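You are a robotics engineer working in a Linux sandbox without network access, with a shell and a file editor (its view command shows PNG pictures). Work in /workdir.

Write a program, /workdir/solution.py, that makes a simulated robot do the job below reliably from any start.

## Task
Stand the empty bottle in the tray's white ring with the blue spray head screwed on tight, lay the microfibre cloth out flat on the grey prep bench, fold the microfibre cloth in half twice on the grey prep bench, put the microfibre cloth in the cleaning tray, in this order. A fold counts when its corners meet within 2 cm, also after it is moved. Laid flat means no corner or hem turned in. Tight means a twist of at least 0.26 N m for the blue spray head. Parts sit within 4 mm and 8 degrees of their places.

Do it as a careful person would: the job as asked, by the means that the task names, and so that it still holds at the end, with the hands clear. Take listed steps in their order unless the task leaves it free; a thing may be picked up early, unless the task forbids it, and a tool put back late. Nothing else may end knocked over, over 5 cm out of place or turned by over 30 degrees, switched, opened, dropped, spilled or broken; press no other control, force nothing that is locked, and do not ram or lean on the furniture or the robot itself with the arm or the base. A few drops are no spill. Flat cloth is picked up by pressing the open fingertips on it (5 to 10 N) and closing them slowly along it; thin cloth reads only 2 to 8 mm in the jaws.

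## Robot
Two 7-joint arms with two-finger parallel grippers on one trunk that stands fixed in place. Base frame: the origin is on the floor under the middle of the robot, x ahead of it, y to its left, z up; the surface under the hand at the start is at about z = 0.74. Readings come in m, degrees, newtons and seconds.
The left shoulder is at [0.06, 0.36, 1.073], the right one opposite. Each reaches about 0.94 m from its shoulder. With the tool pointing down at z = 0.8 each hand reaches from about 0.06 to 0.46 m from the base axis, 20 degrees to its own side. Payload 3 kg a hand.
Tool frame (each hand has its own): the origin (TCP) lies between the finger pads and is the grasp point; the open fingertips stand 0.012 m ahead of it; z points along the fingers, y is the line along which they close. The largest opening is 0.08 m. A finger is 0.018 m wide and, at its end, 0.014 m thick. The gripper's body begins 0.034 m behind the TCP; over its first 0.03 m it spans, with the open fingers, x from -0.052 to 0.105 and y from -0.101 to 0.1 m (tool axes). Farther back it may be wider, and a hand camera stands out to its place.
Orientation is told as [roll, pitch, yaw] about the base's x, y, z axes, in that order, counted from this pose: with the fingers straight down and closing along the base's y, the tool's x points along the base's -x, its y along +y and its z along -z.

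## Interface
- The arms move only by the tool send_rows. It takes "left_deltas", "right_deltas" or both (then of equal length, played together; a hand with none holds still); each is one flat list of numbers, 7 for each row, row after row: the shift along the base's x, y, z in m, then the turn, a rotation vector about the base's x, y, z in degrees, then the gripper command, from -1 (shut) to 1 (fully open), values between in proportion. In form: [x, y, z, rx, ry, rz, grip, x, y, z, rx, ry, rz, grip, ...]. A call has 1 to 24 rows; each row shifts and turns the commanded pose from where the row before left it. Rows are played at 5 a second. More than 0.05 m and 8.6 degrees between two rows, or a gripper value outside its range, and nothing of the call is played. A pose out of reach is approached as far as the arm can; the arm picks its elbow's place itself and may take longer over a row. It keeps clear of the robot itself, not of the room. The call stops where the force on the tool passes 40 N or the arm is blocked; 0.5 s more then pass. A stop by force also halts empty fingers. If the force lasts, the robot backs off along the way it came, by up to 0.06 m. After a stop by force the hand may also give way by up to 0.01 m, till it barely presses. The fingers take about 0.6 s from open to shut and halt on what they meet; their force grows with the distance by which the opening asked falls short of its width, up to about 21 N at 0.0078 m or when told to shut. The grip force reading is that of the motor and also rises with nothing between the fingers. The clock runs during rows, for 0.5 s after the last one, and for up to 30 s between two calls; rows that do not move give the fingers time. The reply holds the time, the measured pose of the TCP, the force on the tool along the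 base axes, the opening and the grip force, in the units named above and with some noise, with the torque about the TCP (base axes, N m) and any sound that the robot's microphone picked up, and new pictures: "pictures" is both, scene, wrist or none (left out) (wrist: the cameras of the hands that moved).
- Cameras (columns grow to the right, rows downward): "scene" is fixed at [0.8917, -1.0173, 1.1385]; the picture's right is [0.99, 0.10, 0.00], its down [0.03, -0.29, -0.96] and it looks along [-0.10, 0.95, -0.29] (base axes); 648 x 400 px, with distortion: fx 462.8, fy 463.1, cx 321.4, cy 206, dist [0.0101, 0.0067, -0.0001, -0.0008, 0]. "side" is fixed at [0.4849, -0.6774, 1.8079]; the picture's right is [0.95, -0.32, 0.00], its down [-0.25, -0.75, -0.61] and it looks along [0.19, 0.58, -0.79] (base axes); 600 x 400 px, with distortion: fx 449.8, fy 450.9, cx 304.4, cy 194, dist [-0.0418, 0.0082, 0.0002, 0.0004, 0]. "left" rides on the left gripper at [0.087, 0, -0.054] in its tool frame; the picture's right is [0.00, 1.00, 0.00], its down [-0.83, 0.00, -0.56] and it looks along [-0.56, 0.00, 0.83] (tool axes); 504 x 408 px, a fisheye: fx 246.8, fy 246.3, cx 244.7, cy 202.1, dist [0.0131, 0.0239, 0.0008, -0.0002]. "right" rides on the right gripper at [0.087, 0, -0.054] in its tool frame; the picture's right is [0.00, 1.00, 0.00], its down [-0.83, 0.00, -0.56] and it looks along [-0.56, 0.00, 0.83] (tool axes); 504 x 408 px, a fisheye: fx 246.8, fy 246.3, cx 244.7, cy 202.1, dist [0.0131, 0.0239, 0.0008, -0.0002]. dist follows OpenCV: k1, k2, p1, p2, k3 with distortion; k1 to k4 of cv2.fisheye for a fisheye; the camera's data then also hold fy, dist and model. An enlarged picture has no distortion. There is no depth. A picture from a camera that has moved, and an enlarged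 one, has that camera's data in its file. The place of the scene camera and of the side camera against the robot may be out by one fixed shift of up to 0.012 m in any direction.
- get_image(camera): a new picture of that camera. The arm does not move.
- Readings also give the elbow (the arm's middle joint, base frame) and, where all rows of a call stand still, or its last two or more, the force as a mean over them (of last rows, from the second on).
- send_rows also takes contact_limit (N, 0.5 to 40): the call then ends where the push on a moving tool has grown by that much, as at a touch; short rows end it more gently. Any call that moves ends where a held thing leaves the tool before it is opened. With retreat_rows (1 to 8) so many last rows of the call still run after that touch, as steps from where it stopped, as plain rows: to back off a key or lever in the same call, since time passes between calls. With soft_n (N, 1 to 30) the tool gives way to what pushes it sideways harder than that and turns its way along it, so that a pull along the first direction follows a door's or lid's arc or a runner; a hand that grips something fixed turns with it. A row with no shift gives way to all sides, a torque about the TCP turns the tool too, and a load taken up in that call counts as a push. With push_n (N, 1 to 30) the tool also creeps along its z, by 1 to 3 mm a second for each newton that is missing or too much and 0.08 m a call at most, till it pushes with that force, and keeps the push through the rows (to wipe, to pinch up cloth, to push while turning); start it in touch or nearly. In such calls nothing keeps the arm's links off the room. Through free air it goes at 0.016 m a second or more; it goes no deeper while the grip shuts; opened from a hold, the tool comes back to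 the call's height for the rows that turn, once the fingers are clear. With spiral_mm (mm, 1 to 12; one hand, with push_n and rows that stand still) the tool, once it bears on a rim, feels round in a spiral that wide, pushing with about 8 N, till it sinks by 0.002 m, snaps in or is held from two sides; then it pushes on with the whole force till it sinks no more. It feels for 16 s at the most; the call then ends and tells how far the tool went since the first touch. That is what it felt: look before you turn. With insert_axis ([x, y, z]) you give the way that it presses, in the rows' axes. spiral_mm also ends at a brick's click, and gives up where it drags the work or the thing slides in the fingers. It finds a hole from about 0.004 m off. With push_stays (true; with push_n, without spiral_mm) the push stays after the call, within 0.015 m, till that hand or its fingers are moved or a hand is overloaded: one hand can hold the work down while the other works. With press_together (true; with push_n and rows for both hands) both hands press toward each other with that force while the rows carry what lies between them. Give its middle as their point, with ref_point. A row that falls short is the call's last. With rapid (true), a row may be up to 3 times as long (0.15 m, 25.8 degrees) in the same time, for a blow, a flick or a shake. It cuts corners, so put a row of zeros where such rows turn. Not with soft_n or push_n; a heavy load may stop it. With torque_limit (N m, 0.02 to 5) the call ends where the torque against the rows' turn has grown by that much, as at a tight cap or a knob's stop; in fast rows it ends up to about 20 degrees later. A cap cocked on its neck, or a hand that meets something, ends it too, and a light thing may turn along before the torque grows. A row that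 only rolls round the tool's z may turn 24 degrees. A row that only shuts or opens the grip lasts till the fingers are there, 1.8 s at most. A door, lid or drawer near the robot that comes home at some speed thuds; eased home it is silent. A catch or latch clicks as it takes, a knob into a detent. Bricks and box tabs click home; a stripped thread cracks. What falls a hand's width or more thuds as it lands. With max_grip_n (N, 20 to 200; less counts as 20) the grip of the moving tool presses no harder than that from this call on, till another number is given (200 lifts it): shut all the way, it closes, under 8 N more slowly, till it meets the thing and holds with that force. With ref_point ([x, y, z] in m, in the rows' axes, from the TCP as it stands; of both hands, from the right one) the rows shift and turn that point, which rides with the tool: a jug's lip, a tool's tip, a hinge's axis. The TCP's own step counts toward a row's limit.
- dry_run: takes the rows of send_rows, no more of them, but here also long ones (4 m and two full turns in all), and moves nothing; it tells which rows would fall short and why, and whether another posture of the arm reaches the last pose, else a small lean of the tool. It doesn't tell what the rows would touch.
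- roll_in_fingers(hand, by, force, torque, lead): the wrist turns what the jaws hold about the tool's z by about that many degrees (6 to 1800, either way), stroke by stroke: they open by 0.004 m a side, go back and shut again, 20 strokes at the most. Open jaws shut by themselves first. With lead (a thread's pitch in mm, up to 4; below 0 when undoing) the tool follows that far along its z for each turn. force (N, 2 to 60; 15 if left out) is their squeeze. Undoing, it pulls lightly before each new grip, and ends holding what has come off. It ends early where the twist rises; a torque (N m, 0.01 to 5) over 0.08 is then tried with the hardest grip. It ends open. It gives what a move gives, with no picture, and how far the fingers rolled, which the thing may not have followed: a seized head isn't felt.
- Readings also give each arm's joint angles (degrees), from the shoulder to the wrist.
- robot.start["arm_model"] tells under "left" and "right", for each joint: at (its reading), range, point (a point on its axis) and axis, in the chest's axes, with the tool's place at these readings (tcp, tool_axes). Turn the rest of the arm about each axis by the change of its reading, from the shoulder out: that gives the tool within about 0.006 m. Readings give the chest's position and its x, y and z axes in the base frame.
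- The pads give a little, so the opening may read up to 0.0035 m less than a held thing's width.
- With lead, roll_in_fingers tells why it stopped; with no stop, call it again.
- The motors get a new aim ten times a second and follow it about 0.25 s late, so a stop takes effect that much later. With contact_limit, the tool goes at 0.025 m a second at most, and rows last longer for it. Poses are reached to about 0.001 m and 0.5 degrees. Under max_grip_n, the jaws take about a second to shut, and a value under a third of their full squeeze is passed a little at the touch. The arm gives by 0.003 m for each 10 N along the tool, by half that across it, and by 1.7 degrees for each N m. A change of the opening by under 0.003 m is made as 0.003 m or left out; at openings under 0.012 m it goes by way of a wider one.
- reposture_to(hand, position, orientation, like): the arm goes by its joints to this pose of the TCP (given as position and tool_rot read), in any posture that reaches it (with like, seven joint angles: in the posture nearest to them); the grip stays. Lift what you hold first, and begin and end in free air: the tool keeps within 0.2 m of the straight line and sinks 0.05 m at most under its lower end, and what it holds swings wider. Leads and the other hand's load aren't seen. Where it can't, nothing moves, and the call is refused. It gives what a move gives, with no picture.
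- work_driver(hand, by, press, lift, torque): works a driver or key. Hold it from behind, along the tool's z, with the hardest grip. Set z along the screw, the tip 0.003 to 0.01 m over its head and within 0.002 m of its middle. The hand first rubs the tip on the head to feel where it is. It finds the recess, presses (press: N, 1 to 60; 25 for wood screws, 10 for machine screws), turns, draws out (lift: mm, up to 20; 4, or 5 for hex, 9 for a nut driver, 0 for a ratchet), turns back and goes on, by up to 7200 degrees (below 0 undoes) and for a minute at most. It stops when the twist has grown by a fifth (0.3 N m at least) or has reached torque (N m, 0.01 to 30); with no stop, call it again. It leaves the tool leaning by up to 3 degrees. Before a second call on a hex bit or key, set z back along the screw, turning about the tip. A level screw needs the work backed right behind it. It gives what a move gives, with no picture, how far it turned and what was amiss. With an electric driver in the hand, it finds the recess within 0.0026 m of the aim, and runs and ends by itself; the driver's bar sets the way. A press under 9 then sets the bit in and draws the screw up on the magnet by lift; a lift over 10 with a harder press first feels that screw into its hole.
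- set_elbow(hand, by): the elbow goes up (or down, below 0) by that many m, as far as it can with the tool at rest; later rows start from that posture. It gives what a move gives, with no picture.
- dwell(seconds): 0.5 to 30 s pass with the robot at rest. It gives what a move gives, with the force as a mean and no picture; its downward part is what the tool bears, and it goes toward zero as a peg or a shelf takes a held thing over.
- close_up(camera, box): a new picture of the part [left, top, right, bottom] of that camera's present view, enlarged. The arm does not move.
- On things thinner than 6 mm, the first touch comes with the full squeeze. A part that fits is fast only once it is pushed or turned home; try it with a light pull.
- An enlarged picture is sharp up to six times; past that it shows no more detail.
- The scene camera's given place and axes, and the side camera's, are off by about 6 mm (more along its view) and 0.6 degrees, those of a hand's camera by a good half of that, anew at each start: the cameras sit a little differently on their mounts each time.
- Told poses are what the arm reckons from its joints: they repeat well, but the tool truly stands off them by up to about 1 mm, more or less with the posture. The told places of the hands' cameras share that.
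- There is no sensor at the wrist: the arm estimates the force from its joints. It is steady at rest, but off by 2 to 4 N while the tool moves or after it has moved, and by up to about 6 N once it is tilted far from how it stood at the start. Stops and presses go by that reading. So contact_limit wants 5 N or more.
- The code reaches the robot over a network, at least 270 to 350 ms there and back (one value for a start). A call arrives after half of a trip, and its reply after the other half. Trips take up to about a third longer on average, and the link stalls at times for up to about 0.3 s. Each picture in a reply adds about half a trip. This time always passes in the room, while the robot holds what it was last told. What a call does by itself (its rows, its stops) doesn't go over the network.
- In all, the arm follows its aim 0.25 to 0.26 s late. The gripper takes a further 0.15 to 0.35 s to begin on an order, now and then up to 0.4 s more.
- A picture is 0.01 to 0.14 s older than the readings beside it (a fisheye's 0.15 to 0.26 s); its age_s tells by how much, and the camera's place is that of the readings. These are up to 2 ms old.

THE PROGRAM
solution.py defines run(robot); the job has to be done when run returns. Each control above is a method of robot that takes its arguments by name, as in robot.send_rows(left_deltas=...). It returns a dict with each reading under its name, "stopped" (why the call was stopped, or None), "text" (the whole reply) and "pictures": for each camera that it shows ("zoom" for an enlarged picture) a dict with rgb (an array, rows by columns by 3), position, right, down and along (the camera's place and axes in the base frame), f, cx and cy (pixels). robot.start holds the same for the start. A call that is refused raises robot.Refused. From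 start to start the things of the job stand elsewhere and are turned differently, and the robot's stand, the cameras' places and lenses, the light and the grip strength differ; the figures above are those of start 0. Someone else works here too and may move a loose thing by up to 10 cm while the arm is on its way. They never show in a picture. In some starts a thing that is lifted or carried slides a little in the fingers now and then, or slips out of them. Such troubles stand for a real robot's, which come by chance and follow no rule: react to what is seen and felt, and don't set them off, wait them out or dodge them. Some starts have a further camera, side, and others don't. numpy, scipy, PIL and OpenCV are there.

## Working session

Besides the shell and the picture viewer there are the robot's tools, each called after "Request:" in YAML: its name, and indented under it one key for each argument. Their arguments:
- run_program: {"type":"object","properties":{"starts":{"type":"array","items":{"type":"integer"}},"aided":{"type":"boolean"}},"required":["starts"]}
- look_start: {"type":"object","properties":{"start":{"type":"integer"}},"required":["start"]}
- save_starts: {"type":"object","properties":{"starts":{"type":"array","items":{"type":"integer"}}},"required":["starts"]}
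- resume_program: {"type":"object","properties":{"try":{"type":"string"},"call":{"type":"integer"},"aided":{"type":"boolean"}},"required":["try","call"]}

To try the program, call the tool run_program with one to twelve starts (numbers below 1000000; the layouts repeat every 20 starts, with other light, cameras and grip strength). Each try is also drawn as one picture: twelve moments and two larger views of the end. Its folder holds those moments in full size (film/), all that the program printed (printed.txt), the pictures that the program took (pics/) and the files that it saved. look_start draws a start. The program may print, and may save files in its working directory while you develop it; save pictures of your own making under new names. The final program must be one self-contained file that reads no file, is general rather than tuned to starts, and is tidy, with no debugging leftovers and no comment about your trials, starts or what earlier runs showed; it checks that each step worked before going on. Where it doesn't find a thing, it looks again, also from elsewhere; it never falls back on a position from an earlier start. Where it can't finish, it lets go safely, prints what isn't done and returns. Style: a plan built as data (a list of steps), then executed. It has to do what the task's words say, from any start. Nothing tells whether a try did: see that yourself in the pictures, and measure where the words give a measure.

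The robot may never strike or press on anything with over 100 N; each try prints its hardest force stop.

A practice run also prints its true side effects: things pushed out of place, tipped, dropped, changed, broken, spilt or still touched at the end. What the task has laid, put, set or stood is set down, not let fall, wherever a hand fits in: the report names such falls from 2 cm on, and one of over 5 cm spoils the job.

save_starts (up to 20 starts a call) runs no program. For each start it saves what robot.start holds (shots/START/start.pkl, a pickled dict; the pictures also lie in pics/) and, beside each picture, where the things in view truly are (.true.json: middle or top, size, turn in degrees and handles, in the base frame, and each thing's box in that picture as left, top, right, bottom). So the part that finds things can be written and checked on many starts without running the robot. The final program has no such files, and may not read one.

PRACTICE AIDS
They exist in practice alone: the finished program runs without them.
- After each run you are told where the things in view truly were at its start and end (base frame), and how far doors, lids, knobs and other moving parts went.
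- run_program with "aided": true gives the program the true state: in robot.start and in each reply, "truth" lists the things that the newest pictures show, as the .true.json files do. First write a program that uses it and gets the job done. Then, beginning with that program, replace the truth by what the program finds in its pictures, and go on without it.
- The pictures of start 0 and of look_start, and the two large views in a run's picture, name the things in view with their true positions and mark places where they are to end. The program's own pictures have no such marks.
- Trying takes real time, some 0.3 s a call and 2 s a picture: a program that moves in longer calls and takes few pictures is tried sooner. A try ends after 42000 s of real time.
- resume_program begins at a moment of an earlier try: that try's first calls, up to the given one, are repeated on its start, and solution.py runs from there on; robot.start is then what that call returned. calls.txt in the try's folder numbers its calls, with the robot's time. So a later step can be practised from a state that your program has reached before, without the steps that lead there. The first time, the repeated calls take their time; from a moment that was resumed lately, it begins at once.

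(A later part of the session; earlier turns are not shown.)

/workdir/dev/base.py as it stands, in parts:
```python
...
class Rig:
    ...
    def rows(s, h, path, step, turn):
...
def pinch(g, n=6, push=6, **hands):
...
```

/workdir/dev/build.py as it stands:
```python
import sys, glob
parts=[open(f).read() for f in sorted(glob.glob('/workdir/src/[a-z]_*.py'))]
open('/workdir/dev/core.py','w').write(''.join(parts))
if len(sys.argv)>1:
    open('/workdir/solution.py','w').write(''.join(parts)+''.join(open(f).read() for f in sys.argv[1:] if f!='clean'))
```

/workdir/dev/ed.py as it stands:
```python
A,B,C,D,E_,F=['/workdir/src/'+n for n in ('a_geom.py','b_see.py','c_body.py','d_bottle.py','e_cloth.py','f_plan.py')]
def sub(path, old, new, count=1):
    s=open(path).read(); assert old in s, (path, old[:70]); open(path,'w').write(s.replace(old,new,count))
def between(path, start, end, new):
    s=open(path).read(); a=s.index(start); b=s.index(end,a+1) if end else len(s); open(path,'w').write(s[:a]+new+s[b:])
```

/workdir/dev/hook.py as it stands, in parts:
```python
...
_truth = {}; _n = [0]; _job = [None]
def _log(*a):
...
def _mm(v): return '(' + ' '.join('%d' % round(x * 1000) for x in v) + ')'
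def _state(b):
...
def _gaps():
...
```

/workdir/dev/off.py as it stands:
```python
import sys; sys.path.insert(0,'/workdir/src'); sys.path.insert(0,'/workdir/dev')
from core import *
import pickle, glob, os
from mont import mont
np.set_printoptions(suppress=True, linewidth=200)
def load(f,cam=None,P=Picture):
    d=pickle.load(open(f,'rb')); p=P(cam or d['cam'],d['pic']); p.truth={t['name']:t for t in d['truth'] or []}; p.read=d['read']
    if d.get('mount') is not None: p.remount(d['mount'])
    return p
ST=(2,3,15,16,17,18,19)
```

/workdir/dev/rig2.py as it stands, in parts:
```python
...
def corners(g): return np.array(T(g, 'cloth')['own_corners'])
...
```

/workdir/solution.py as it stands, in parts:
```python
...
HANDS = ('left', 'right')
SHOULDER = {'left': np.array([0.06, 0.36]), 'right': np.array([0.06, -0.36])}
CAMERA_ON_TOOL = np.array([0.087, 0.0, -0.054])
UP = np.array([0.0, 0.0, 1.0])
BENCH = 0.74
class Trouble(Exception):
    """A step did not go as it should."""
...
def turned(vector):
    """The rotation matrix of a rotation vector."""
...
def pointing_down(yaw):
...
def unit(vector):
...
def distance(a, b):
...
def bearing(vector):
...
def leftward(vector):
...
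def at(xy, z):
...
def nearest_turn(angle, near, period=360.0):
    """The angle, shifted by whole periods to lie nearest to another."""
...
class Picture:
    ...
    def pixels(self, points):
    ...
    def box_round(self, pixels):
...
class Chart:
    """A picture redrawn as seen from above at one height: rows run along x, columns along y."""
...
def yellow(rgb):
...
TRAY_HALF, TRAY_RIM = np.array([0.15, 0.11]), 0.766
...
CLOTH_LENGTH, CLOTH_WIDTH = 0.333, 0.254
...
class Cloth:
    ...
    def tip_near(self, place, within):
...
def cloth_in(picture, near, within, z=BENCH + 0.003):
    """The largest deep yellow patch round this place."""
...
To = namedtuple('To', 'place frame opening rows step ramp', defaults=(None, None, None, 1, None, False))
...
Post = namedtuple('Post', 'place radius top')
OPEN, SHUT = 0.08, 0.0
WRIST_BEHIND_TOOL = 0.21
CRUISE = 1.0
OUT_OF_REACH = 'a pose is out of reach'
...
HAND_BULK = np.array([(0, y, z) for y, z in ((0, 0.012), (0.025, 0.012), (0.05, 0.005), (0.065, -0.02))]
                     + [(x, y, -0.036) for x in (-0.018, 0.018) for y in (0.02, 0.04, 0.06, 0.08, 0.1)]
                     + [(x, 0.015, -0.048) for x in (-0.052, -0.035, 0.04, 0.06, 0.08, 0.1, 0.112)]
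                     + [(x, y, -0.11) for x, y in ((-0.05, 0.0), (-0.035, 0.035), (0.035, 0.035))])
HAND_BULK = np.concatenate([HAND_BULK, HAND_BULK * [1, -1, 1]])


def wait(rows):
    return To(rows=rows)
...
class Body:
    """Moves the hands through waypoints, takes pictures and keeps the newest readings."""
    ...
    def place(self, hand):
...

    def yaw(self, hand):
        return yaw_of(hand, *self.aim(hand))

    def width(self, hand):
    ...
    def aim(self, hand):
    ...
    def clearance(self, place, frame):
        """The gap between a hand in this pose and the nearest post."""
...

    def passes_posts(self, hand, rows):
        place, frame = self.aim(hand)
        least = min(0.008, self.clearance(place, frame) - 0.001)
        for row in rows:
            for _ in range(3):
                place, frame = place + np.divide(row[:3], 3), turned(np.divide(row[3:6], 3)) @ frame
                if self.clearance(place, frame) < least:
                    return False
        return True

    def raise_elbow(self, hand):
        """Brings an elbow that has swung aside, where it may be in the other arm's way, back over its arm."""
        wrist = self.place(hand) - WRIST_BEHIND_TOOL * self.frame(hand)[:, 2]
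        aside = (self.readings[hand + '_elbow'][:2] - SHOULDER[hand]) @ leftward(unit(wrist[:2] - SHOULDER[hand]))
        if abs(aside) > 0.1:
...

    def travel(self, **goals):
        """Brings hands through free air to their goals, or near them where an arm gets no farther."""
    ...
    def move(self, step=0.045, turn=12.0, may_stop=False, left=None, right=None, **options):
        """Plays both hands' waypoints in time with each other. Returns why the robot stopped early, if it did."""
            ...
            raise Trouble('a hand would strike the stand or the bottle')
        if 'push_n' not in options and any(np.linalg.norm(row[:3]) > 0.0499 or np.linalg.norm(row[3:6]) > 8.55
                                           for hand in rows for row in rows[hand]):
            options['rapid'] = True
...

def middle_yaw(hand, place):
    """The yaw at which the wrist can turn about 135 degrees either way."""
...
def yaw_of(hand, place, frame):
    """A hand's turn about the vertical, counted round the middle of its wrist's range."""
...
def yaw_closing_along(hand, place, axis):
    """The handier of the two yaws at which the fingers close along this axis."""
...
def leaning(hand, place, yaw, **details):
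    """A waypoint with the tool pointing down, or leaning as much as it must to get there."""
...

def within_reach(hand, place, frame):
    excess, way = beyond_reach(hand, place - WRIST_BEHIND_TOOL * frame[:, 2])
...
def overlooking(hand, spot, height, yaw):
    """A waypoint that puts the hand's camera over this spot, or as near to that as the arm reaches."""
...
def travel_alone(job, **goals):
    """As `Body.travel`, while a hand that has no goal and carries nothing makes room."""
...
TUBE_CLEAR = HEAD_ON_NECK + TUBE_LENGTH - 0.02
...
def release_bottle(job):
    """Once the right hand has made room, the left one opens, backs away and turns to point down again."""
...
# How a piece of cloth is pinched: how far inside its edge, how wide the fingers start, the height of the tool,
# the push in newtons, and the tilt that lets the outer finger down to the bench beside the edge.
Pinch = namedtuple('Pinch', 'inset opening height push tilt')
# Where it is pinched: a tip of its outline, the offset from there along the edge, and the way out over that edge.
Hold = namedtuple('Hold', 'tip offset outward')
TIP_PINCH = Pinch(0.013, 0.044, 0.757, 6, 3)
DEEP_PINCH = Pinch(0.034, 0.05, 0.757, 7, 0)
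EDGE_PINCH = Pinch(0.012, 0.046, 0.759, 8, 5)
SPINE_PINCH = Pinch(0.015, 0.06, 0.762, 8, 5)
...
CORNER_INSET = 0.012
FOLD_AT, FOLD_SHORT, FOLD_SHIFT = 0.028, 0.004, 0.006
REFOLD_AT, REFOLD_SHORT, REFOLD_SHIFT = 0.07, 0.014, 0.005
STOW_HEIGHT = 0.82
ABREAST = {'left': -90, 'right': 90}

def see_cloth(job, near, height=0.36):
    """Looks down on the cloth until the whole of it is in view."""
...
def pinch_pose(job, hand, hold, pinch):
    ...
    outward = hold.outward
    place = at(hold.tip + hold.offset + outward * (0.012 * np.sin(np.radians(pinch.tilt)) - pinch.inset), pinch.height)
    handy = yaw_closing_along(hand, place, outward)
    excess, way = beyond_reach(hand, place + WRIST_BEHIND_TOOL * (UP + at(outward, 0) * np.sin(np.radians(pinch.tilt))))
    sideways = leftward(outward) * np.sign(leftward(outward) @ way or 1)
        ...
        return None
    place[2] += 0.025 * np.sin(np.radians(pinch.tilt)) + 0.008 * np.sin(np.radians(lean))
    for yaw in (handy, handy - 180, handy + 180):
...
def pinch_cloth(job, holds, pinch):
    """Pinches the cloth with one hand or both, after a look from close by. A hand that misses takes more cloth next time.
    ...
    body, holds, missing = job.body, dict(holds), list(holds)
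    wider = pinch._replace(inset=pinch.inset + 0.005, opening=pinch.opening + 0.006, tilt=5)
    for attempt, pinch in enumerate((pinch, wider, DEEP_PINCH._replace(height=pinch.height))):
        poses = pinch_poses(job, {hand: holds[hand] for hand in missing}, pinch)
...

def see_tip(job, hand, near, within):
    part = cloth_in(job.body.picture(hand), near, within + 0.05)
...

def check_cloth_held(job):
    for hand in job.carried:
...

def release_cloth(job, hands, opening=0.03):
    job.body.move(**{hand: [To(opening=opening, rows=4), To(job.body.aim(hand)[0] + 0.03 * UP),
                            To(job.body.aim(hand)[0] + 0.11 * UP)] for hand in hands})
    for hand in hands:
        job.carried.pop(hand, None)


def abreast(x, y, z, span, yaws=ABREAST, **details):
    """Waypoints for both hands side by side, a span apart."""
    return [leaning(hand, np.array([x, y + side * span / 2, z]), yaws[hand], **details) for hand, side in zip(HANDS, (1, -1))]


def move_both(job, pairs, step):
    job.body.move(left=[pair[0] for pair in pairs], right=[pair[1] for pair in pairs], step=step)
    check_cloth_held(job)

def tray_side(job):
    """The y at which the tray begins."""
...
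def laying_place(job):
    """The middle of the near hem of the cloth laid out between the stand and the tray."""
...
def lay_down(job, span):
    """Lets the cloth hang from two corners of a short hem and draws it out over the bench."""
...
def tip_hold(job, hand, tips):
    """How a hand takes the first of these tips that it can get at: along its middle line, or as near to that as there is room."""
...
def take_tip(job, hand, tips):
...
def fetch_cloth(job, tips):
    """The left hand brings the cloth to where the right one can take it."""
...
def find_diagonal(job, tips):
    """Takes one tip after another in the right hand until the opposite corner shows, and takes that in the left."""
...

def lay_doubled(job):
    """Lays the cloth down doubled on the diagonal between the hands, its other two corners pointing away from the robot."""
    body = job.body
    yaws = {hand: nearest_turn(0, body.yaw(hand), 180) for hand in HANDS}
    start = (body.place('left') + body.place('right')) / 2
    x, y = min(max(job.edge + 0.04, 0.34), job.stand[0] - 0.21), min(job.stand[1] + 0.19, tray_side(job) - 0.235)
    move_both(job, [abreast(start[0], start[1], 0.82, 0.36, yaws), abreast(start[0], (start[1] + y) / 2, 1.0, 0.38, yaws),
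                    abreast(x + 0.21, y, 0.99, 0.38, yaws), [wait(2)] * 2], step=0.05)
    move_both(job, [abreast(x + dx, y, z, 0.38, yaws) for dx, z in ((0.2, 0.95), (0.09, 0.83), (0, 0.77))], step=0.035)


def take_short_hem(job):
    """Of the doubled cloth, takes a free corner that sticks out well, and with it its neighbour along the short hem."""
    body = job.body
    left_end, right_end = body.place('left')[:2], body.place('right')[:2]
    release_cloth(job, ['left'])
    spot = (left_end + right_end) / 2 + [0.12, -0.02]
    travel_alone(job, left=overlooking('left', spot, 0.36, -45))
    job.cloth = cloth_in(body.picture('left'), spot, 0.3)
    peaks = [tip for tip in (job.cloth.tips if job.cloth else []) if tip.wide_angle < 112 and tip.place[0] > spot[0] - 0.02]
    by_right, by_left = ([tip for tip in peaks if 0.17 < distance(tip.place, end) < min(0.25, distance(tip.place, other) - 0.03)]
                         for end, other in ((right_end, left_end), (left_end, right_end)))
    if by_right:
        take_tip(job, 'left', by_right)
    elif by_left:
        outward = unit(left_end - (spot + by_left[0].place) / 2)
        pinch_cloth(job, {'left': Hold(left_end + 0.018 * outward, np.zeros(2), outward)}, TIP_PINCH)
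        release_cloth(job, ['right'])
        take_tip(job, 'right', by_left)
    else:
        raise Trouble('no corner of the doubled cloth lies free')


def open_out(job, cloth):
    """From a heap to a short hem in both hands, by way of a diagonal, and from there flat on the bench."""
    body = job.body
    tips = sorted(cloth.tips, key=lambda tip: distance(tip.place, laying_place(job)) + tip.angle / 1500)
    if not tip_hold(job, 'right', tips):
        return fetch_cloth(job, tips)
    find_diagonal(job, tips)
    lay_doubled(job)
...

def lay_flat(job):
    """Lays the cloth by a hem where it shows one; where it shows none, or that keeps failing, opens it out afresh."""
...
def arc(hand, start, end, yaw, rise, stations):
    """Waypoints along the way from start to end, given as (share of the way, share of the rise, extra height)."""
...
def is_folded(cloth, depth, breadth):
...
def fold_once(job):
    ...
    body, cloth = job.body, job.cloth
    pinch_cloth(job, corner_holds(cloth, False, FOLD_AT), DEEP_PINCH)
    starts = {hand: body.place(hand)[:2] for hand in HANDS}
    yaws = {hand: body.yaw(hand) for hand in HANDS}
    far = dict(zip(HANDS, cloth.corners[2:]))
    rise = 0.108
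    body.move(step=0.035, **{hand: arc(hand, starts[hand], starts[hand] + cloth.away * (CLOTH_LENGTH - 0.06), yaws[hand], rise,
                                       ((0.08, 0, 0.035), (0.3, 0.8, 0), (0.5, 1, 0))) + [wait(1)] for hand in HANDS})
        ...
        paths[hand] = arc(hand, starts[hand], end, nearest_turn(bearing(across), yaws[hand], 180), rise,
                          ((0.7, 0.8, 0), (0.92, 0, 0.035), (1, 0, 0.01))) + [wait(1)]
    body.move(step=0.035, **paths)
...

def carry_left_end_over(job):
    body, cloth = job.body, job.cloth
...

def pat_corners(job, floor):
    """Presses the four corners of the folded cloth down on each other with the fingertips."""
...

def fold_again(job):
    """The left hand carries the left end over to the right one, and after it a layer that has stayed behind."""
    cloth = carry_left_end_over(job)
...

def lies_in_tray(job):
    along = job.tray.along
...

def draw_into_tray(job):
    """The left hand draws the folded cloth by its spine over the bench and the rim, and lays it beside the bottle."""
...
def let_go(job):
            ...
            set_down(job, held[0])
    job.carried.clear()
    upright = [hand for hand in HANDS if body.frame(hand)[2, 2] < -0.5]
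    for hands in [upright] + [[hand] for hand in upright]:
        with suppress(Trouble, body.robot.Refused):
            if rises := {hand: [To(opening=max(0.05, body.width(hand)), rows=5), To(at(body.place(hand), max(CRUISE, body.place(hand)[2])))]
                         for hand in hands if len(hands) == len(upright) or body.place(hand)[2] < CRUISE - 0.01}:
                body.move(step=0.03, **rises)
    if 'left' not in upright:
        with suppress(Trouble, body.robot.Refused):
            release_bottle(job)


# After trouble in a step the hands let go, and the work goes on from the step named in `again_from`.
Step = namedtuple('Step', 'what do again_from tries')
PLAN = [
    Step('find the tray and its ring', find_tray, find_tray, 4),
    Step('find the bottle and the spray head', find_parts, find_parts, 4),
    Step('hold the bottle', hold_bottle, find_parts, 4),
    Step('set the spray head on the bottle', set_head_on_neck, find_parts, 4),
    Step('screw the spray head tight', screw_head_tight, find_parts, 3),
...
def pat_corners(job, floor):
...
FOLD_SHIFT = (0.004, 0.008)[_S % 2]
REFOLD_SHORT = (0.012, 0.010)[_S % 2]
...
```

View /workdir/view/m.png

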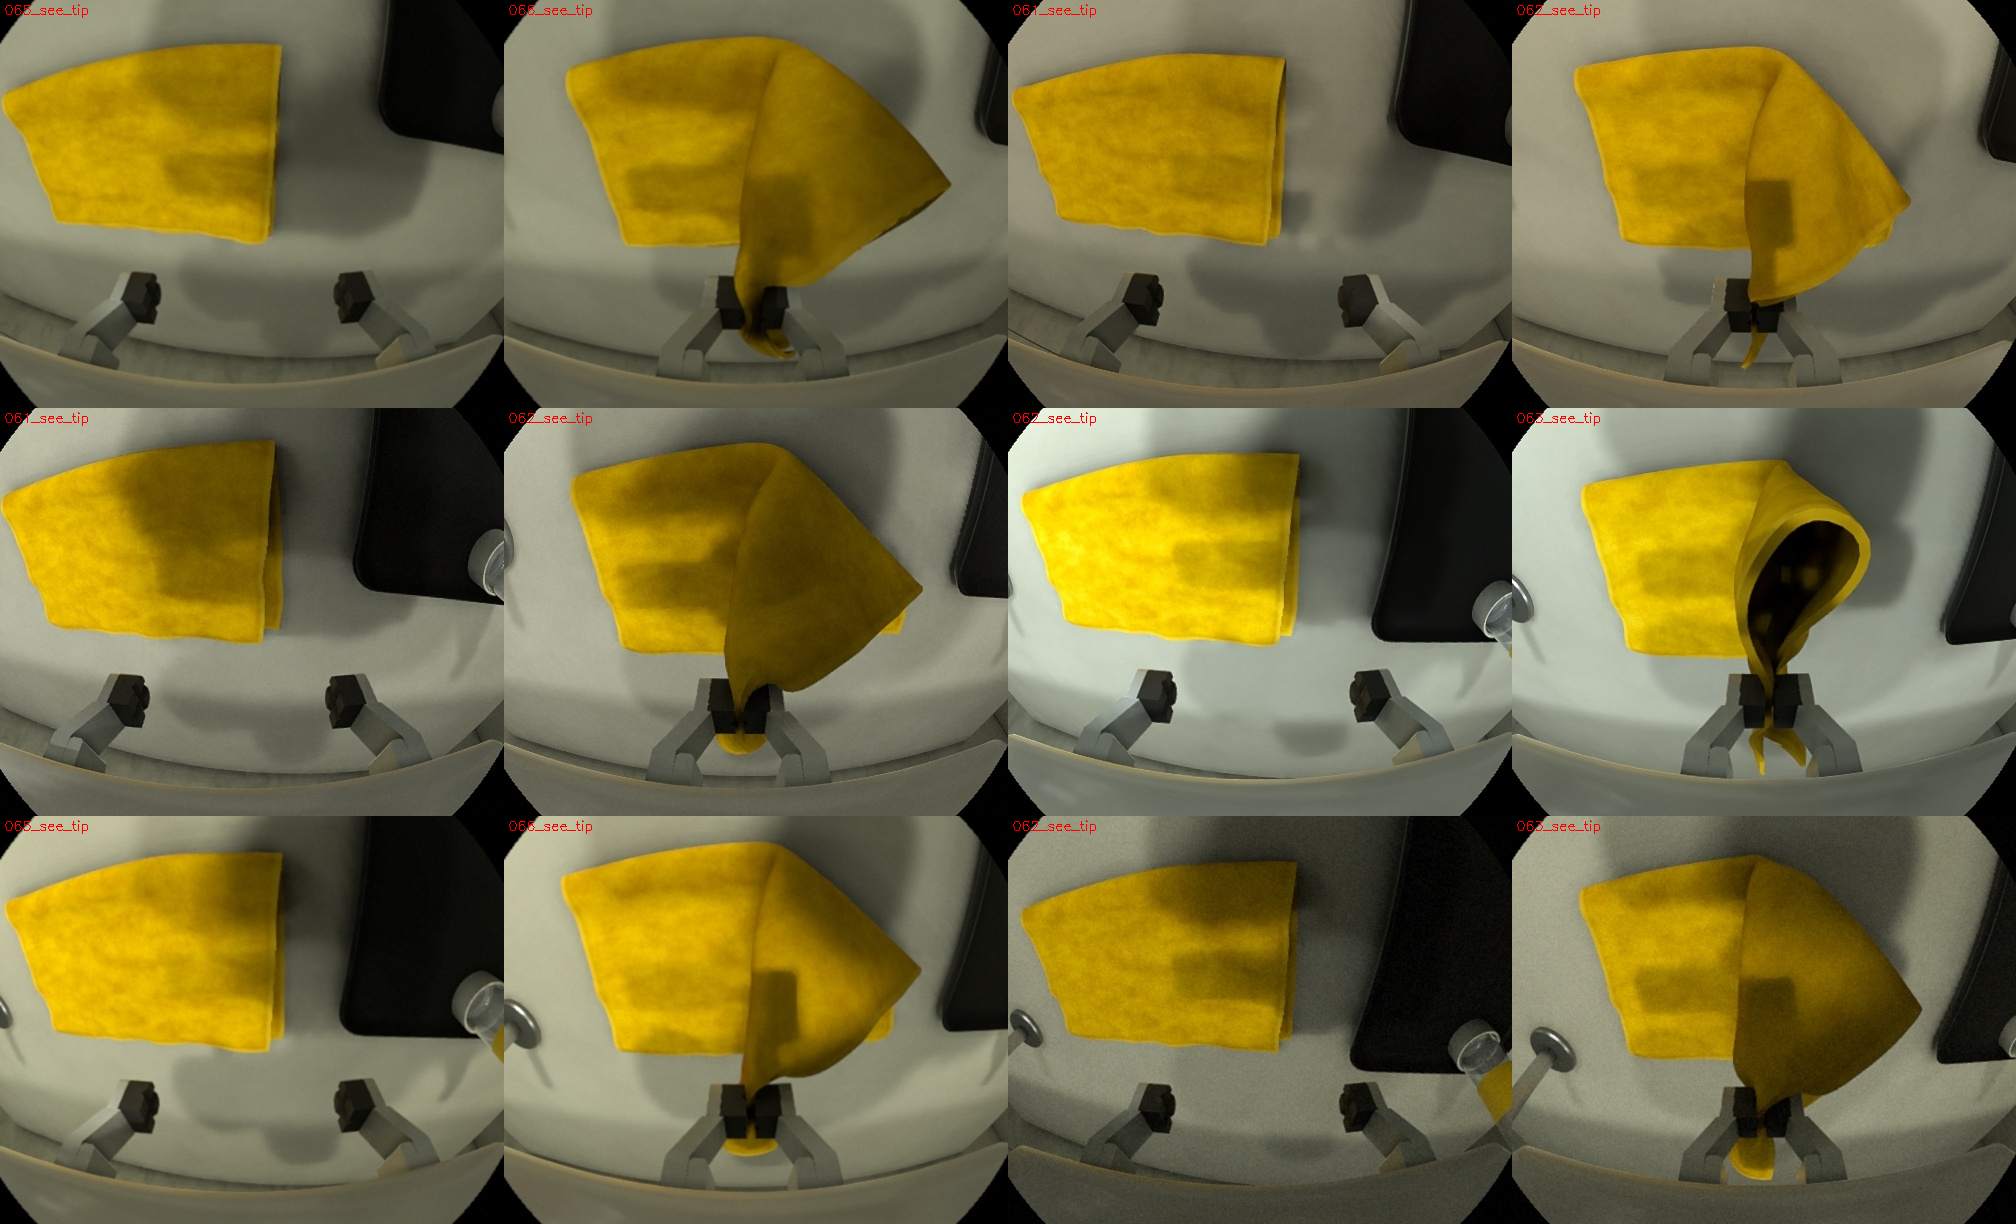

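```bash
cd /workdir && cp -r src /tmp/src_031 && cat > /tmp/e2.py <<'EOF'
import sys; sys.path.insert(0,'/workdir/dev')
from ed import *
# ---- body
sub(C, "WRIST_BEHIND_TOOL = 0.21\n", "WRIST_BEHIND_TOOL, TIPS_AHEAD = 0.21, 0.012\n")
sub(C, """HAND_BULK = np.concatenate([HAND_BULK, HAND_BULK * [1, -1, 1]])
""", """HAND_BULK = np.concatenate([HAND_BULK, HAND_BULK * [1, -1, 1]])
# The hand and the wrist behind it as balls: middles in the hand's axes, and radii.
HAND_BALLS = np.array([(*point, 0.008) for point in HAND_BULK] + [(0, 0, -z, 0.075) for z in (0.19, 0.25, 0.31)])
""")
between(C, "    def passes_posts(", "    def raise_elbow(", '''    def track(self, hand, rows):
        """The poses that a hand goes through in these rows, from the present one on."""
        poses = [self.aim(hand)]
        for row in np.repeat(np.reshape(rows, (-1, 7)), 3, axis=0) / 3:
            poses.append((poses[-1][0] + row[:3], turned(row[3:6]) @ poses[-1][1]))
        return poses

    def passes_posts(self, hand, rows):
        gaps = [self.clearance(*pose) for pose in self.track(hand, rows)]
        return min(gaps) >= min(0.008, gaps[0] - 0.001)

    def keeps_apart(self, rows):
        """Whether two hands that work side by side stay clear of each other."""
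        still = np.zeros_like(next(iter(rows.values())))
        pairs = zip(*(self.track(hand, rows.get(hand, still)) for hand in HANDS))
        gaps = [room_between(*pair) if max(frame[2, 2] for _, frame in pair) < -0.7 else 1.0 for pair in pairs]
        return min(gaps) >= min(0.02, gaps[0] - 0.002)

''')
sub(C, """        if 'push_n' not in options and any(""", """        if not self.keeps_apart(rows):
            if may_stop:
                return OUT_OF_REACH
            raise Trouble('the hands would meet')
        if 'push_n' not in options and any(""")
sub(C, """def middle_yaw(hand, place):""", '''def room_between(*poses):
    """The gap between two hands in these poses."""
    first, second = (HAND_BALLS[:, :3] @ frame.T + place for place, frame in poses)
    return (np.linalg.norm(first[:, None] - second, axis=-1) - HAND_BALLS[:, 3] - HAND_BALLS[:, 3:]).min()


def middle_yaw(hand, place):''')
sub(C, """def within_reach(hand, place, frame):""", '''def tilted(goal, toward, angle):
    """The waypoint with the wrist swung about the fingertips in a level direction."""
    frame = turned(at(leftward(toward), 0) * angle) @ goal.frame
    return goal._replace(place=goal.place + TIPS_AHEAD * (goal.frame - frame)[:, 2], frame=frame)


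def within_reach(hand, place, frame):''')
sub(C, """    def yaw(self, hand):""", """    def tips(self, hand):
        return self.place(hand) + TIPS_AHEAD * self.frame(hand)[:, 2]

    def yaw(self, hand):""")
sub(A, "CAMERA_ON_TOOL =", "OWN_SIDE = {'left': np.array([0.0, 1.0]), 'right': np.array([0.0, -1.0])}\nCAMERA_ON_TOOL =")
# ---- cloth
sub(E_, """# the push in newtons, and the tilt that lets the outer finger down to the bench beside the edge.
Pinch = namedtuple('Pinch', 'inset opening height push tilt')""", """# the push in newtons, the tilt that lets the outer finger down to the bench beside the edge, and a yaw to prefer.
Pinch = namedtuple('Pinch', 'inset opening height push tilt yaw', defaults=(None,))""")
sub(E_, "EDGE_PINCH = Pinch(0.012, 0.046, 0.759, 8, 5)", "HEM_PINCH = Pinch(0.008, 0.04, 0.757, 6, 3)\nEDGE_PINCH = Pinch(0.012, 0.046, 0.757, 8, 10, -180)")
sub(E_, "FOLD_AT, FOLD_SHORT, FOLD_SHIFT = 0.028, 0.004, 0.006", "FOLD_AT, FOLD_SHORT, FOLD_SHIFT, FOLD_END = 0.03, 0.002, 0.0, 0.01")
sub(E_, "REFOLD_AT, REFOLD_SHORT, REFOLD_SHIFT = 0.07, 0.014, 0.005", "REFOLD_AT, REFOLD_SHORT, REFOLD_SHIFT, REFOLD_TILT = 0.07, 0.012, 0.003, 25")
sub(E_, "STOW_HEIGHT = 0.82\n", "STOW_HEIGHT, STOW_TILT = 0.82, 30\n")
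sub(E_, "outward * (0.012 * np.sin(", "outward * (TIPS_AHEAD * np.sin(")
sub(E_, "    handy = yaw_closing_along(hand, place, outward)\n", "    handy = yaw_closing_along(hand, place, outward) if pinch.yaw is None else nearest_turn(bearing(outward) + 90, pinch.yaw, 180)\n")
sub(E_, "    place[2] += 0.025 * np.sin(np.radians(pinch.tilt))", "    place[2] += 0.03 * np.sin(np.radians(pinch.tilt))")
sub(E_, "opening=pinch.opening + 0.006, tilt=5)", "opening=pinch.opening + 0.006, tilt=max(pinch.tilt, 5))")
sub(E_, "DEEP_PINCH._replace(height=pinch.height)", "DEEP_PINCH._replace(height=pinch.height, yaw=pinch.yaw)")
between(E_, "def release_cloth(", "def move_both(", '''def release_cloth(job, hands, opening=0.03):
    """Opens the fingers a little, draws them straight back and rises."""
    backs = {hand: job.body.aim(hand)[0] - 0.03 * job.body.aim(hand)[1][:, 2] for hand in hands}
    job.body.move(**{hand: [To(opening=opening, rows=4), To(back), To(back + 0.08 * UP)] for hand, back in backs.items()})
    for hand in hands:
        job.carried.pop(hand, None)


def abreast(x, y, z, span, yaws=ABREAST, splay=0, **details):
    """Waypoints for both hands side by side, a span apart, with the wrists splayed by an angle."""
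    return [tilted(leaning(hand, at([x, y] + OWN_SIDE[hand] * span / 2, z), yaws[hand], **details), OWN_SIDE[hand], splay)
            for hand in HANDS]


''')
between(E_, "def lay_doubled(", "def lay_flat(", '''def lay_doubled(job):
    """Lays the cloth down doubled on the diagonal between the hands, its other two corners pointing away from the robot."""
    body = job.body
    yaws = {hand: nearest_turn(0, body.yaw(hand), 180) for hand in HANDS}
    start = (body.place('left') + body.place('right')) / 2
    x, y = min(max(job.edge + 0.04, 0.36), job.stand[0] - 0.21), min(job.stand[1] + 0.19, tray_side(job) - 0.235)
    ends = {'left': np.array([max(x, 0.41), y + 0.187]), 'right': np.array([x, y - 0.187])}

    def over_ends(ahead, z):
        return [leaning(hand, at(ends[hand] + [ahead, 0], z), yaws[hand]) for hand in HANDS]

    move_both(job, [abreast(start[0], start[1], 0.82, 0.36, yaws), abreast(start[0], (start[1] + y) / 2, 1.0, 0.38, yaws),
                    over_ends(0.21, 0.99), [wait(2)] * 2], step=0.05)
    move_both(job, [over_ends(0.2, 0.95), over_ends(0.09, 0.83), over_ends(0, 0.77)], step=0.035)
    return ends


def take_short_hem(job, ends):
    """Of the doubled cloth, one hand keeps an end and the other takes the free corner that lies a short hem from it."""
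    body = job.body
    release_cloth(job, ['right'])
    spot = (ends['left'] + ends['right']) / 2 + [0.1, -0.02]
    travel_alone(job, right=overlooking('right', spot, 0.38, 30))
    job.cloth = cloth_in(body.picture('right'), spot, 0.3)
    tips = job.cloth.tips if job.cloth else []
    for keeper, taker in (HANDS, HANDS[::-1]):
        peaks = [tip for tip in tips if tip.wide_angle < 112 and tip.place[0] > ends[keeper][0] + 0.07
                 and 0.175 < distance(tip.place, ends[keeper]) < min(0.25, distance(tip.place, ends[taker]) - 0.03)]
        if tip_hold(job, taker, peaks):
            break
    else:
        raise Trouble('no corner of the doubled cloth lies free')
    if keeper not in job.carried:
        release_cloth(job, [taker])
        take_tip(job, keeper, [tip for tip in tips if distance(tip.place, ends[keeper]) < 0.06])
    aside = leaning(keeper, at(body.place(keeper), 0.785), bearing(peaks[0].place - ends[keeper]))
    body.move(**{keeper: [To(aside.place), tilted(aside, OWN_SIDE[keeper], 14)]})
    take_tip(job, taker, peaks)


def open_out(job, cloth):
    """From a heap to a short hem in both hands, by way of a diagonal, and from there flat on the bench."""
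    body = job.body
    tips = sorted(cloth.tips, key=lambda tip: distance(tip.place, laying_place(job)) + tip.angle / 1500)
    if not tip_hold(job, 'right', tips):
        return fetch_cloth(job, tips)
    find_diagonal(job, tips)
    take_short_hem(job, lay_doubled(job))
    x, y = laying_place(job)
    span = np.clip(distance(body.place('left'), body.place('right')), 0.19, 0.21)
    move_both(job, [[tilted(To(at(body.place(hand), 0.82), pointing_down(body.yaw(hand))), OWN_SIDE[hand], 12) for hand in HANDS],
                    abreast(x + 0.05, y, 1.0, span, splay=12)], step=0.05)
    return lay_down(job, CLOTH_WIDTH - 0.026)


''')
sub(E_, "FOLD_AT), DEEP_PINCH)\n    starts = {hand: body.place(hand)[:2]", "FOLD_AT), HEM_PINCH)\n    starts = {hand: body.tips(hand)[:2]")
sub(E_, "    rise = 0.108\n", "    rise = 0.135 - HEM_PINCH.inset\n")
sub(E_, "cloth.away * (CLOTH_LENGTH - 0.06)", "cloth.away * (CLOTH_LENGTH - 0.05)")
sub(E_, "(0.92, 0, 0.035), (1, 0, 0.01)))", "(0.92, 0, 0.025 + FOLD_END), (1, 0, FOLD_END)))")
between(E_, "def carry_left_end_over(", "def pat_corners(", '''def lift_left_end(job, cloth, pinch):
    """Pinches the left end of the doubled cloth and lifts it half way over. If a layer stays behind, lays it back."""
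    body = job.body
    across = unit(cloth.corners[2] - cloth.corners[3])
    corner = pinch_cloth(job, {'left': Hold(cloth.corners[2], leftward(across) * REFOLD_AT, across)}, pinch)['left'].tip
    start = body.tips('left')[:2]
    path = arc('left', start, start - across * (CLOTH_WIDTH - 0.05), body.yaw('left'), 0.102,
               ((0, 0, 0.008), (0.08, 0, 0.032), (0.3, 0.85, 0), (0.5, 1, 0)))
    body.move(left=path[1:] + [wait(1)], step=0.03)
    picture = body.picture('left')
    spot = corner + 0.012 * (leftward(across) - across)
    if body.width('left') > 0.001 and yellow(Chart(picture, spot - 0.005, spot + 0.005, BENCH, 0.001).rgb).mean() < 0.3:
        return start, (corner - cloth.corners[3]) @ across, picture
    body.move(left=path[-2::-1], step=0.03, may_stop=True)
    release_cloth(job, ['left'], 0.04)
    return None


def fold_again(job):
    """The left hand carries the left end over to the right one, whose far corner is sighted from the top of the arc."""
    body, cloth = job.body, job.cloth
    for deeper in (0, 0.004, 0.008):
        if lifted := lift_left_end(job, cloth, EDGE_PINCH._replace(inset=EDGE_PINCH.inset + deeper)):
            break
        cloth = see_cloth(job, cloth.middle, 0.3)
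    else:
        raise Trouble('the lower layer does not come between the fingers')
    start, breadth, picture = lifted
    across = unit(cloth.corners[2] - cloth.corners[3])
    away = -leftward(across)
    corner = tip_in(picture, cloth.corners[3], 0.035)
    overhang = breadth - (start - corner) @ across
    end = corner - away * (REFOLD_AT - REFOLD_SHIFT) + across * (overhang + REFOLD_SHORT)
    path = arc('left', start, end, body.yaw('left'), 0.102, ((0.7, 0.85, 0), (0.92, 0, 0.042), (1, 0, 0.018 + REFOLD_TILT / 5000)))
    body.move(left=[tilted(goal, -across, REFOLD_TILT * share) for goal, share in zip(path, (0.5, 1, 1))] + [wait(1)], step=0.03)
    check_cloth_held(job)
    release_cloth(job, ['left'], 0.04)
    if not is_folded(see_cloth(job, corner - away * CLOTH_LENGTH / 4 + across * CLOTH_WIDTH / 4, 0.28), CLOTH_LENGTH / 2, CLOTH_WIDTH / 2):
        raise Trouble('the corners of the second fold do not meet')


''')
between(E_, "def see_tip(", "def check_cloth_held(", '''def tip_in(picture, near, within):
    part = cloth_in(picture, near, within + 0.05)
    tip = part and part.tip_near(near, within)
    if not tip:
        raise Trouble('the cloth is not where it was')
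    return tip.place


def see_tip(job, hand, near, within):
    return tip_in(job.body.picture(hand), near, within)


''')
between(E_, 'def fold_again(job):\n    """The left hand carries the left end over to the right one, and after', "def lies_in_tray(", "")
between(E_, "def draw_into_tray(", None, '''def slide_beside_tray(job):
    """Presses on the folded cloth with the open fingers and slides it along the bench until it is level with its place."""
    body, cloth = job.body, job.cloth
    along = job.tray.along
    yaw = nearest_turn(bearing(cloth.across), -90, 180)
    start = cloth.middle - 0.015 * cloth.across
    end = start + along * ((job.tray.middle - start) @ along - 0.022)
    travel_alone(job, left=leaning('left', at(start, 0.82), yaw, opening=OPEN))
    body.move(left=[To(at(start, 0.775)), To(at(start, 0.764), rows=2), wait(2),
                    To(at(end, 0.764), pointing_down(nearest_turn(bearing(along) + 90, yaw, 180))), wait(2), To(at(end, 0.83))], step=0.02)
    see_cloth(job, end, 0.28)


def draw_into_tray(job):
    """The left hand draws the folded cloth by its spine over the bench and the rim, and lays it beside the bottle."""
    body, cloth = job.body, job.cloth
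    along, across = job.tray.along, leftward(job.tray.along)
    spine_middle = (cloth.box[0] + cloth.box[2]) / 2
    by_rim = (spine_middle - job.tray.middle) @ across > -TRAY_HALF[1] - 0.01
    pinch_cloth(job, {'left': Hold(cloth.corners[0], spine_middle - cloth.corners[0], cloth.across)},
                SPINE_PINCH._replace(height=SPINE_PINCH.height + 0.015 * by_rim))
    start = body.place('left')[:2]
    end = job.tray.middle - along * 0.022 + across * 0.058
    yaw = nearest_turn(bearing(along), body.yaw('left'), 180)
    path = [(start + 0.005 * cloth.across, body.place('left')[2] + 0.008, 0), (end - across * 0.235, 0.775, 0),
            (end - across * 0.19, STOW_HEIGHT, 1), (end - across * 0.045, STOW_HEIGHT, 1), (end - across * 0.015, 0.79, 0.3), (end, 0.772, 0)]
    if by_rim:
        del path[1:3]
    body.move(left=[tilted(leaning('left', at(place, z), yaw), -across, STOW_TILT * share) for place, z, share in path] + [wait(1)], step=0.03)
    check_cloth_held(job)
    release_cloth(job, ['left'], 0.04)


def stow_cloth(job):
    see_tray(job)
    slide_beside_tray(job)
    near = job.cloth.middle
    for _ in range(3):
        draw_into_tray(job)
        job.cloth = cloth_in(see_tray(job), job.tray.middle, 0.3) or see_cloth(job, near)
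        if not is_folded(job.cloth, CLOTH_LENGTH / 2 + 0.01, CLOTH_WIDTH / 2 + 0.01):
            raise Trouble('the cloth has come undone')
        if lies_in_tray(job):
            return
    raise Trouble('the cloth does not come to lie within the tray')
''')
between(F, "    job.carried.clear()\n", "\n\n# After trouble", '''    job.carried.clear()
    upright = [hand for hand in HANDS if body.frame(hand)[2, 2] < -0.5]
    apart = at(unit((body.place('left') - body.place('right'))[:2]), 0) * 0.06 * (room_between(*map(body.aim, HANDS)) < 0.08)
    for hand in upright:
        with suppress(Trouble, body.robot.Refused):
            body.move(**{hand: To(opening=max(0.05, body.width(hand)), rows=5)})
    for hand, way in zip(upright, (apart, -apart) if len(upright) == 2 else [0]):
        with suppress(Trouble, body.robot.Refused):
            body.move(step=0.03, **{hand: [To(body.place(hand) + 0.05 * UP), To(body.place(hand) + 0.05 * UP + way)]})
    for hand in upright:
        with suppress(Trouble, body.robot.Refused):
            body.move(step=0.03, **{hand: To(at(body.place(hand), max(CRUISE, body.place(hand)[2])))})
    if 'left' not in upright:
        with suppress(Trouble, body.robot.Refused):
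            release_bottle(job)
''')
EOF
python /tmp/e2.py && cat > dev/fast.py <<'EOF'

# ================= short preamble: head and bottle are put away by the true state
def _quick(job):
    b = job.body; _state(b)
    bottle = np.array(_truth['empty spray bottle']['centre'][:2]); head = np.array(_truth['blue spray head']['centre'][:2])
    yaw = yaw_of('right', job.head[:3], pointing_down(nearest_turn(job.head[5], middle_yaw('right', job.head), 180)))
    if distance(head, job.stand) > 0.015: raise Trouble('moved')
    b.move(right=[To(job.head[:3] + 0.06 * UP, pointing_down(yaw), 0.05), wait(1), To(job.head[:3], step=0.02), wait(1), To(opening=SHUT, rows=5),
                  To(at(job.stand, TUBE_CLEAR + 0.01), step=0.03), To([0.62, job.stand[1] - 0.36, TUBE_CLEAR]), To(opening=OPEN, rows=3)], may_stop=True)
    travel_alone(job, left=To(at(bottle, 1.0), pointing_down(-30), OPEN)); b.picture('left'); _state(b)
    bottle = np.array(_truth['empty spray bottle']['centre'][:2])
    b.move(left=[To(at(bottle, 0.96)), To(at(bottle, 0.893), step=0.02), wait(1), To(opening=SHUT, rows=5), To(at(bottle, 0.94)),
                 To(at(job.ring, 0.94), step=0.04), wait(2), To(at(job.ring, 0.901), step=0.012), To(opening=OPEN, rows=4), To(at(job.ring, 1.0))], may_stop=True)
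    b.posts['bottle'] = Post(job.ring, 0.04, 0.945)
_see_tray = see_tray
def see_tray(job):
    post = job.body.posts.pop('bottle', None)
    try: return _see_tray(job)
    finally:
        if post: job.body.posts['bottle'] = post
PLAN[2:6] = [Step('quick', _quick, PLAN[1].do, 3)]
EOF
cat > dev/x3.py <<'EOF'

# ================= parallel experiment
def _rel(job, tag):
    _state(job.body); c = np.array(_truth['microfibre cloth']['own_corners']); c[:, 2] -= .74
    h, d = _gaps(); away, across = job.cloth.away, job.cloth.across
    if away[0] < 0.7: away, across = np.array([1., 0]), np.array([0, 1.])
    R = np.array([[*away, 0], [*across, 0], [0, 0, 1]]); c = c[_order[0]] @ R.T
    if tag.startswith('f1'): s = ' '.join(_mm([*(c[a] - c[b])[:2], c[a][2], c[b][2]]) for a, b in ((1, 0), (3, 2)))
    else: s = 'z%d ' % round(c[0][2] * 1000) + ' '.join(_mm([*(c[a] - c[0])[:2], c[a][2]]) for a in (1, 3, 2)) + ' xy %d 3d %d' % (h.max(), d.max())
    _log('##', tag, 't%d' % job.body.readings['time'], s, 'top%d' % (_truth['microfibre cloth']['top_z'] * 1000 - 740), 'd%.0f b%.0f a%.0f' % (job.cloth.depth * 1000, job.cloth.breadth * 1000, bearing(job.cloth.away)))
_order = [None]
def _note_order(job):
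    _state(job.body); c = np.array(_truth['microfibre cloth']['own_corners'])[:, :2]
    _order[0] = [int(np.argmin(np.linalg.norm(c - job.cloth.corners[k], axis=1))) for k in (3, 1, 2, 0)]   # far right, near right, far left, near left
def _zoom(job, hand, point, half):
    p = job.body.picture(hand); job.body.picture(hand, p.box_round(p.pixels(np.array([point + d for d in ([half, half, 0], [-half, -half, 0], [half, -half, 0], [-half, half, 0])]))))
def _views(job, ways):
    corner = job.cloth.box[3] + 0.01 * (job.cloth.across - job.cloth.away)
    for d, h, yaw in ways:
        with suppress(Trouble):
            job.body.travel(left=overlooking('left', corner + d, h, yaw)); _zoom(job, 'left', at(corner, 0.75), 0.03)
_closing = close_on_cloth
def close_on_cloth(job, holds, pinch):
    _closing(job, holds, pinch)
    if pinch.inset != TIP_PINCH.inset:
        h = list(holds)[0]; job.body.picture(h, [185, 225, 305, 345])
def _around(i, before, tag, after=lambda job: 0):
    s = PLAN[i]
    def _do(job):
        before(job)
        try: s.do(job)
        except Exception: _rel(job, tag + ' FAILED'); raise
        _rel(job, tag); after(job)
    PLAN[i] = s._replace(do=_do)
def _b1(job):
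    _note_order(job); _log('## flat t%d' % job.body.readings['time'], _truth['microfibre cloth']['lies_open'], _V)
_slide = slide_beside_tray
def slide_beside_tray(job):
    if _SLIDE: _slide(job); _rel(job, 'slid')
def _roll(job):
    b, c = job.body, job.cloth
    _views(job, [((-0.02, -0.02), 0.22, -20), ((-0.02, -0.13), 0.2, 0)])
    for by in (0.008, -0.008):
        spot = c.box[2] - 0.035 * c.away - 0.022 * c.across
        spot[0] = min(spot[0], job.ring[0] - 0.072)
        with suppress(Trouble):
            b.travel(left=To(at(spot, 0.83), pointing_down(0), 0.0))
            b.move(left=[To(at(spot, 0.80)), To(at(spot, 0.777), rows=2), wait(2), To(at(spot + by * c.across, 0.777), rows=2), wait(2), To(at(spot + by * c.across, 0.85))])
            b.picture('left'); _rel(job, 'rolled %d' % (by * 1000))
_i = len(PLAN) - 4
_around(_i, _b1, 'f1'); _around(_i + 1, lambda job: 0, 'f2', lambda job: _views(job, [((0, 0), 0.2, -90), ((0, -0.12), 0.18, 0), ((0.07, -0.07), 0.18, -150)]))
_around(_i + 2, lambda job: 0, 'tray', _roll)
_mv0 = Body.move
class _Late(BaseException): pass
def _mv1(self, *a, **k):
    if self.readings['time'] > _CAP: raise _Late
    return _mv0(self, *a, **k)
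Body.move = _mv1
_run = run
def run(robot):
    try: _run(robot)
    except _Late: print('time cap')
EOF
cat > dev/v.py <<'EOF'
_CAP = 360
_V = (_S % 3, _S % 4, _S // 3 % 4)
HEM_PINCH, FOLD_AT, FOLD_END = [(Pinch(0.008, 0.04, 0.757, 6, 3), 0.03, 0.01), (Pinch(0.005, 0.034, 0.757, 6, 4), 0.018, 0.008), (Pinch(0.025, 0.038, 0.757, 7, 0), 0.03, 0.018)][_V[0]]
EDGE_PINCH, REFOLD_TILT = [(Pinch(0.012, 0.046, 0.757, 8, 10, -180), 0), (Pinch(0.012, 0.046, 0.757, 8, 10, -180), 25), (Pinch(0.018, 0.046, 0.757, 8, 10, -180), 25), (Pinch(0.010, 0.04, 0.757, 8, 8, -180), 25)][_V[1]]
STOW_HEIGHT, STOW_TILT = [(0.795, 0), (0.825, 30), (0.85, 0), (0.85, 40)][_V[2]]
_SLIDE = _S % 6 != 5
EOF
python dev/build.py dev/hook.py dev/fast.py dev/x3.py dev/v.py && cat > dev/mock.py <<'EOF'
"""A kinematic stand-in for the robot, to catch slips of the pen: replays poses, returns old pictures."""
import sys, ast, builtins
src=open('/workdir/solution.py').read(); tree=ast.parse(src)
names={n.id for n in ast.walk(tree) if isinstance(n,ast.Name) and isinstance(n.ctx,ast.Store)}|{n.name for n in ast.walk(tree) if isinstance(n,(ast.FunctionDef,ast.ClassDef))}|{a.arg for n in ast.walk(tree) if isinstance(n,ast.arguments) for a in n.args+n.kwonlyargs+[x for x in (n.vararg,n.kwarg) if x]}|{(a.asname or a.name).split('.')[0] for n in ast.walk(tree) if isinstance(n,(ast.Import,ast.ImportFrom)) for a in n.names}|{n.name for n in ast.walk(tree) if isinstance(n,ast.ExceptHandler)}
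used={n.id for n in ast.walk(tree) if isinstance(n,ast.Name) and isinstance(n.ctx,ast.Load)}
print('undefined', used-names-set(dir(builtins))-{'__file__'})
top={t.id for n in tree.body if isinstance(n,ast.Assign) for x in n.targets for t in ast.walk(x) if isinstance(t,ast.Name)}|{n.name for n in tree.body if isinstance(n,(ast.FunctionDef,ast.ClassDef))}
print('unused', top-used)
EOF
python dev/mock.py; grep -n "PLAN\[" solution.py | head -20; python - <<'EOF'
import sys; sys.path.insert(0,'/workdir/dev')
from off import *
for span,yl,yr in ((0.18,-90,90),(0.194,-90,90),(0.19,-90,0),(0.143,-90,150),(0.22,0,0),(0.25,0,0)):
    print(span,yl,yr,room_between((np.array([.4,span/2,.8]),pointing_down(yl)),(np.array([.4,-span/2,.8]),pointing_down(yr))))
print(room_between((np.array([.475,.013,.812]),pointing_down(-91)),(np.array([.35,-.123,.808]),pointing_down(0))))
print(room_between((np.array([.438,.057,.899]),pointing_down(-91)),(np.array([.362,-.064,.9]),pointing_down(150))))
g=tilted(To(np.array([.5,0,.8]),pointing_down(0)),np.array([0,1.]),20); print(g.place, g.place-0.21*g.frame[:,2])
EOF
```

```text
undefined set()
unused {'pat_corners'}
1683:        step = PLAN[index]
1692:                print('Not done: ' + '; '.join(step.what for step in PLAN[index:]))
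1761:PLAN[:] = [s._replace(do=_dos[s.do], again_from=_dos[s.again_from]) for s in PLAN]
1782:PLAN[2:6] = [Step('quick', _quick, PLAN[1].do, 3)]
1810:    s = PLAN[i]
1816:    PLAN[i] = s._replace(do=_do)
0.18 -90 90 0.03
0.194 -90 90 0.04400000000000001
0.19 -90 0 0.023962482405376177
0.143 -90 150 -0.007000000000000006
0.22 0 0 0.00399999999999999
0.25 0 0 0.03399999999999999
0.005234108586954351
-0.007740347457027985
[0.5        0.00410424 0.79927631] [0.5        0.07592847 0.99661176]
```

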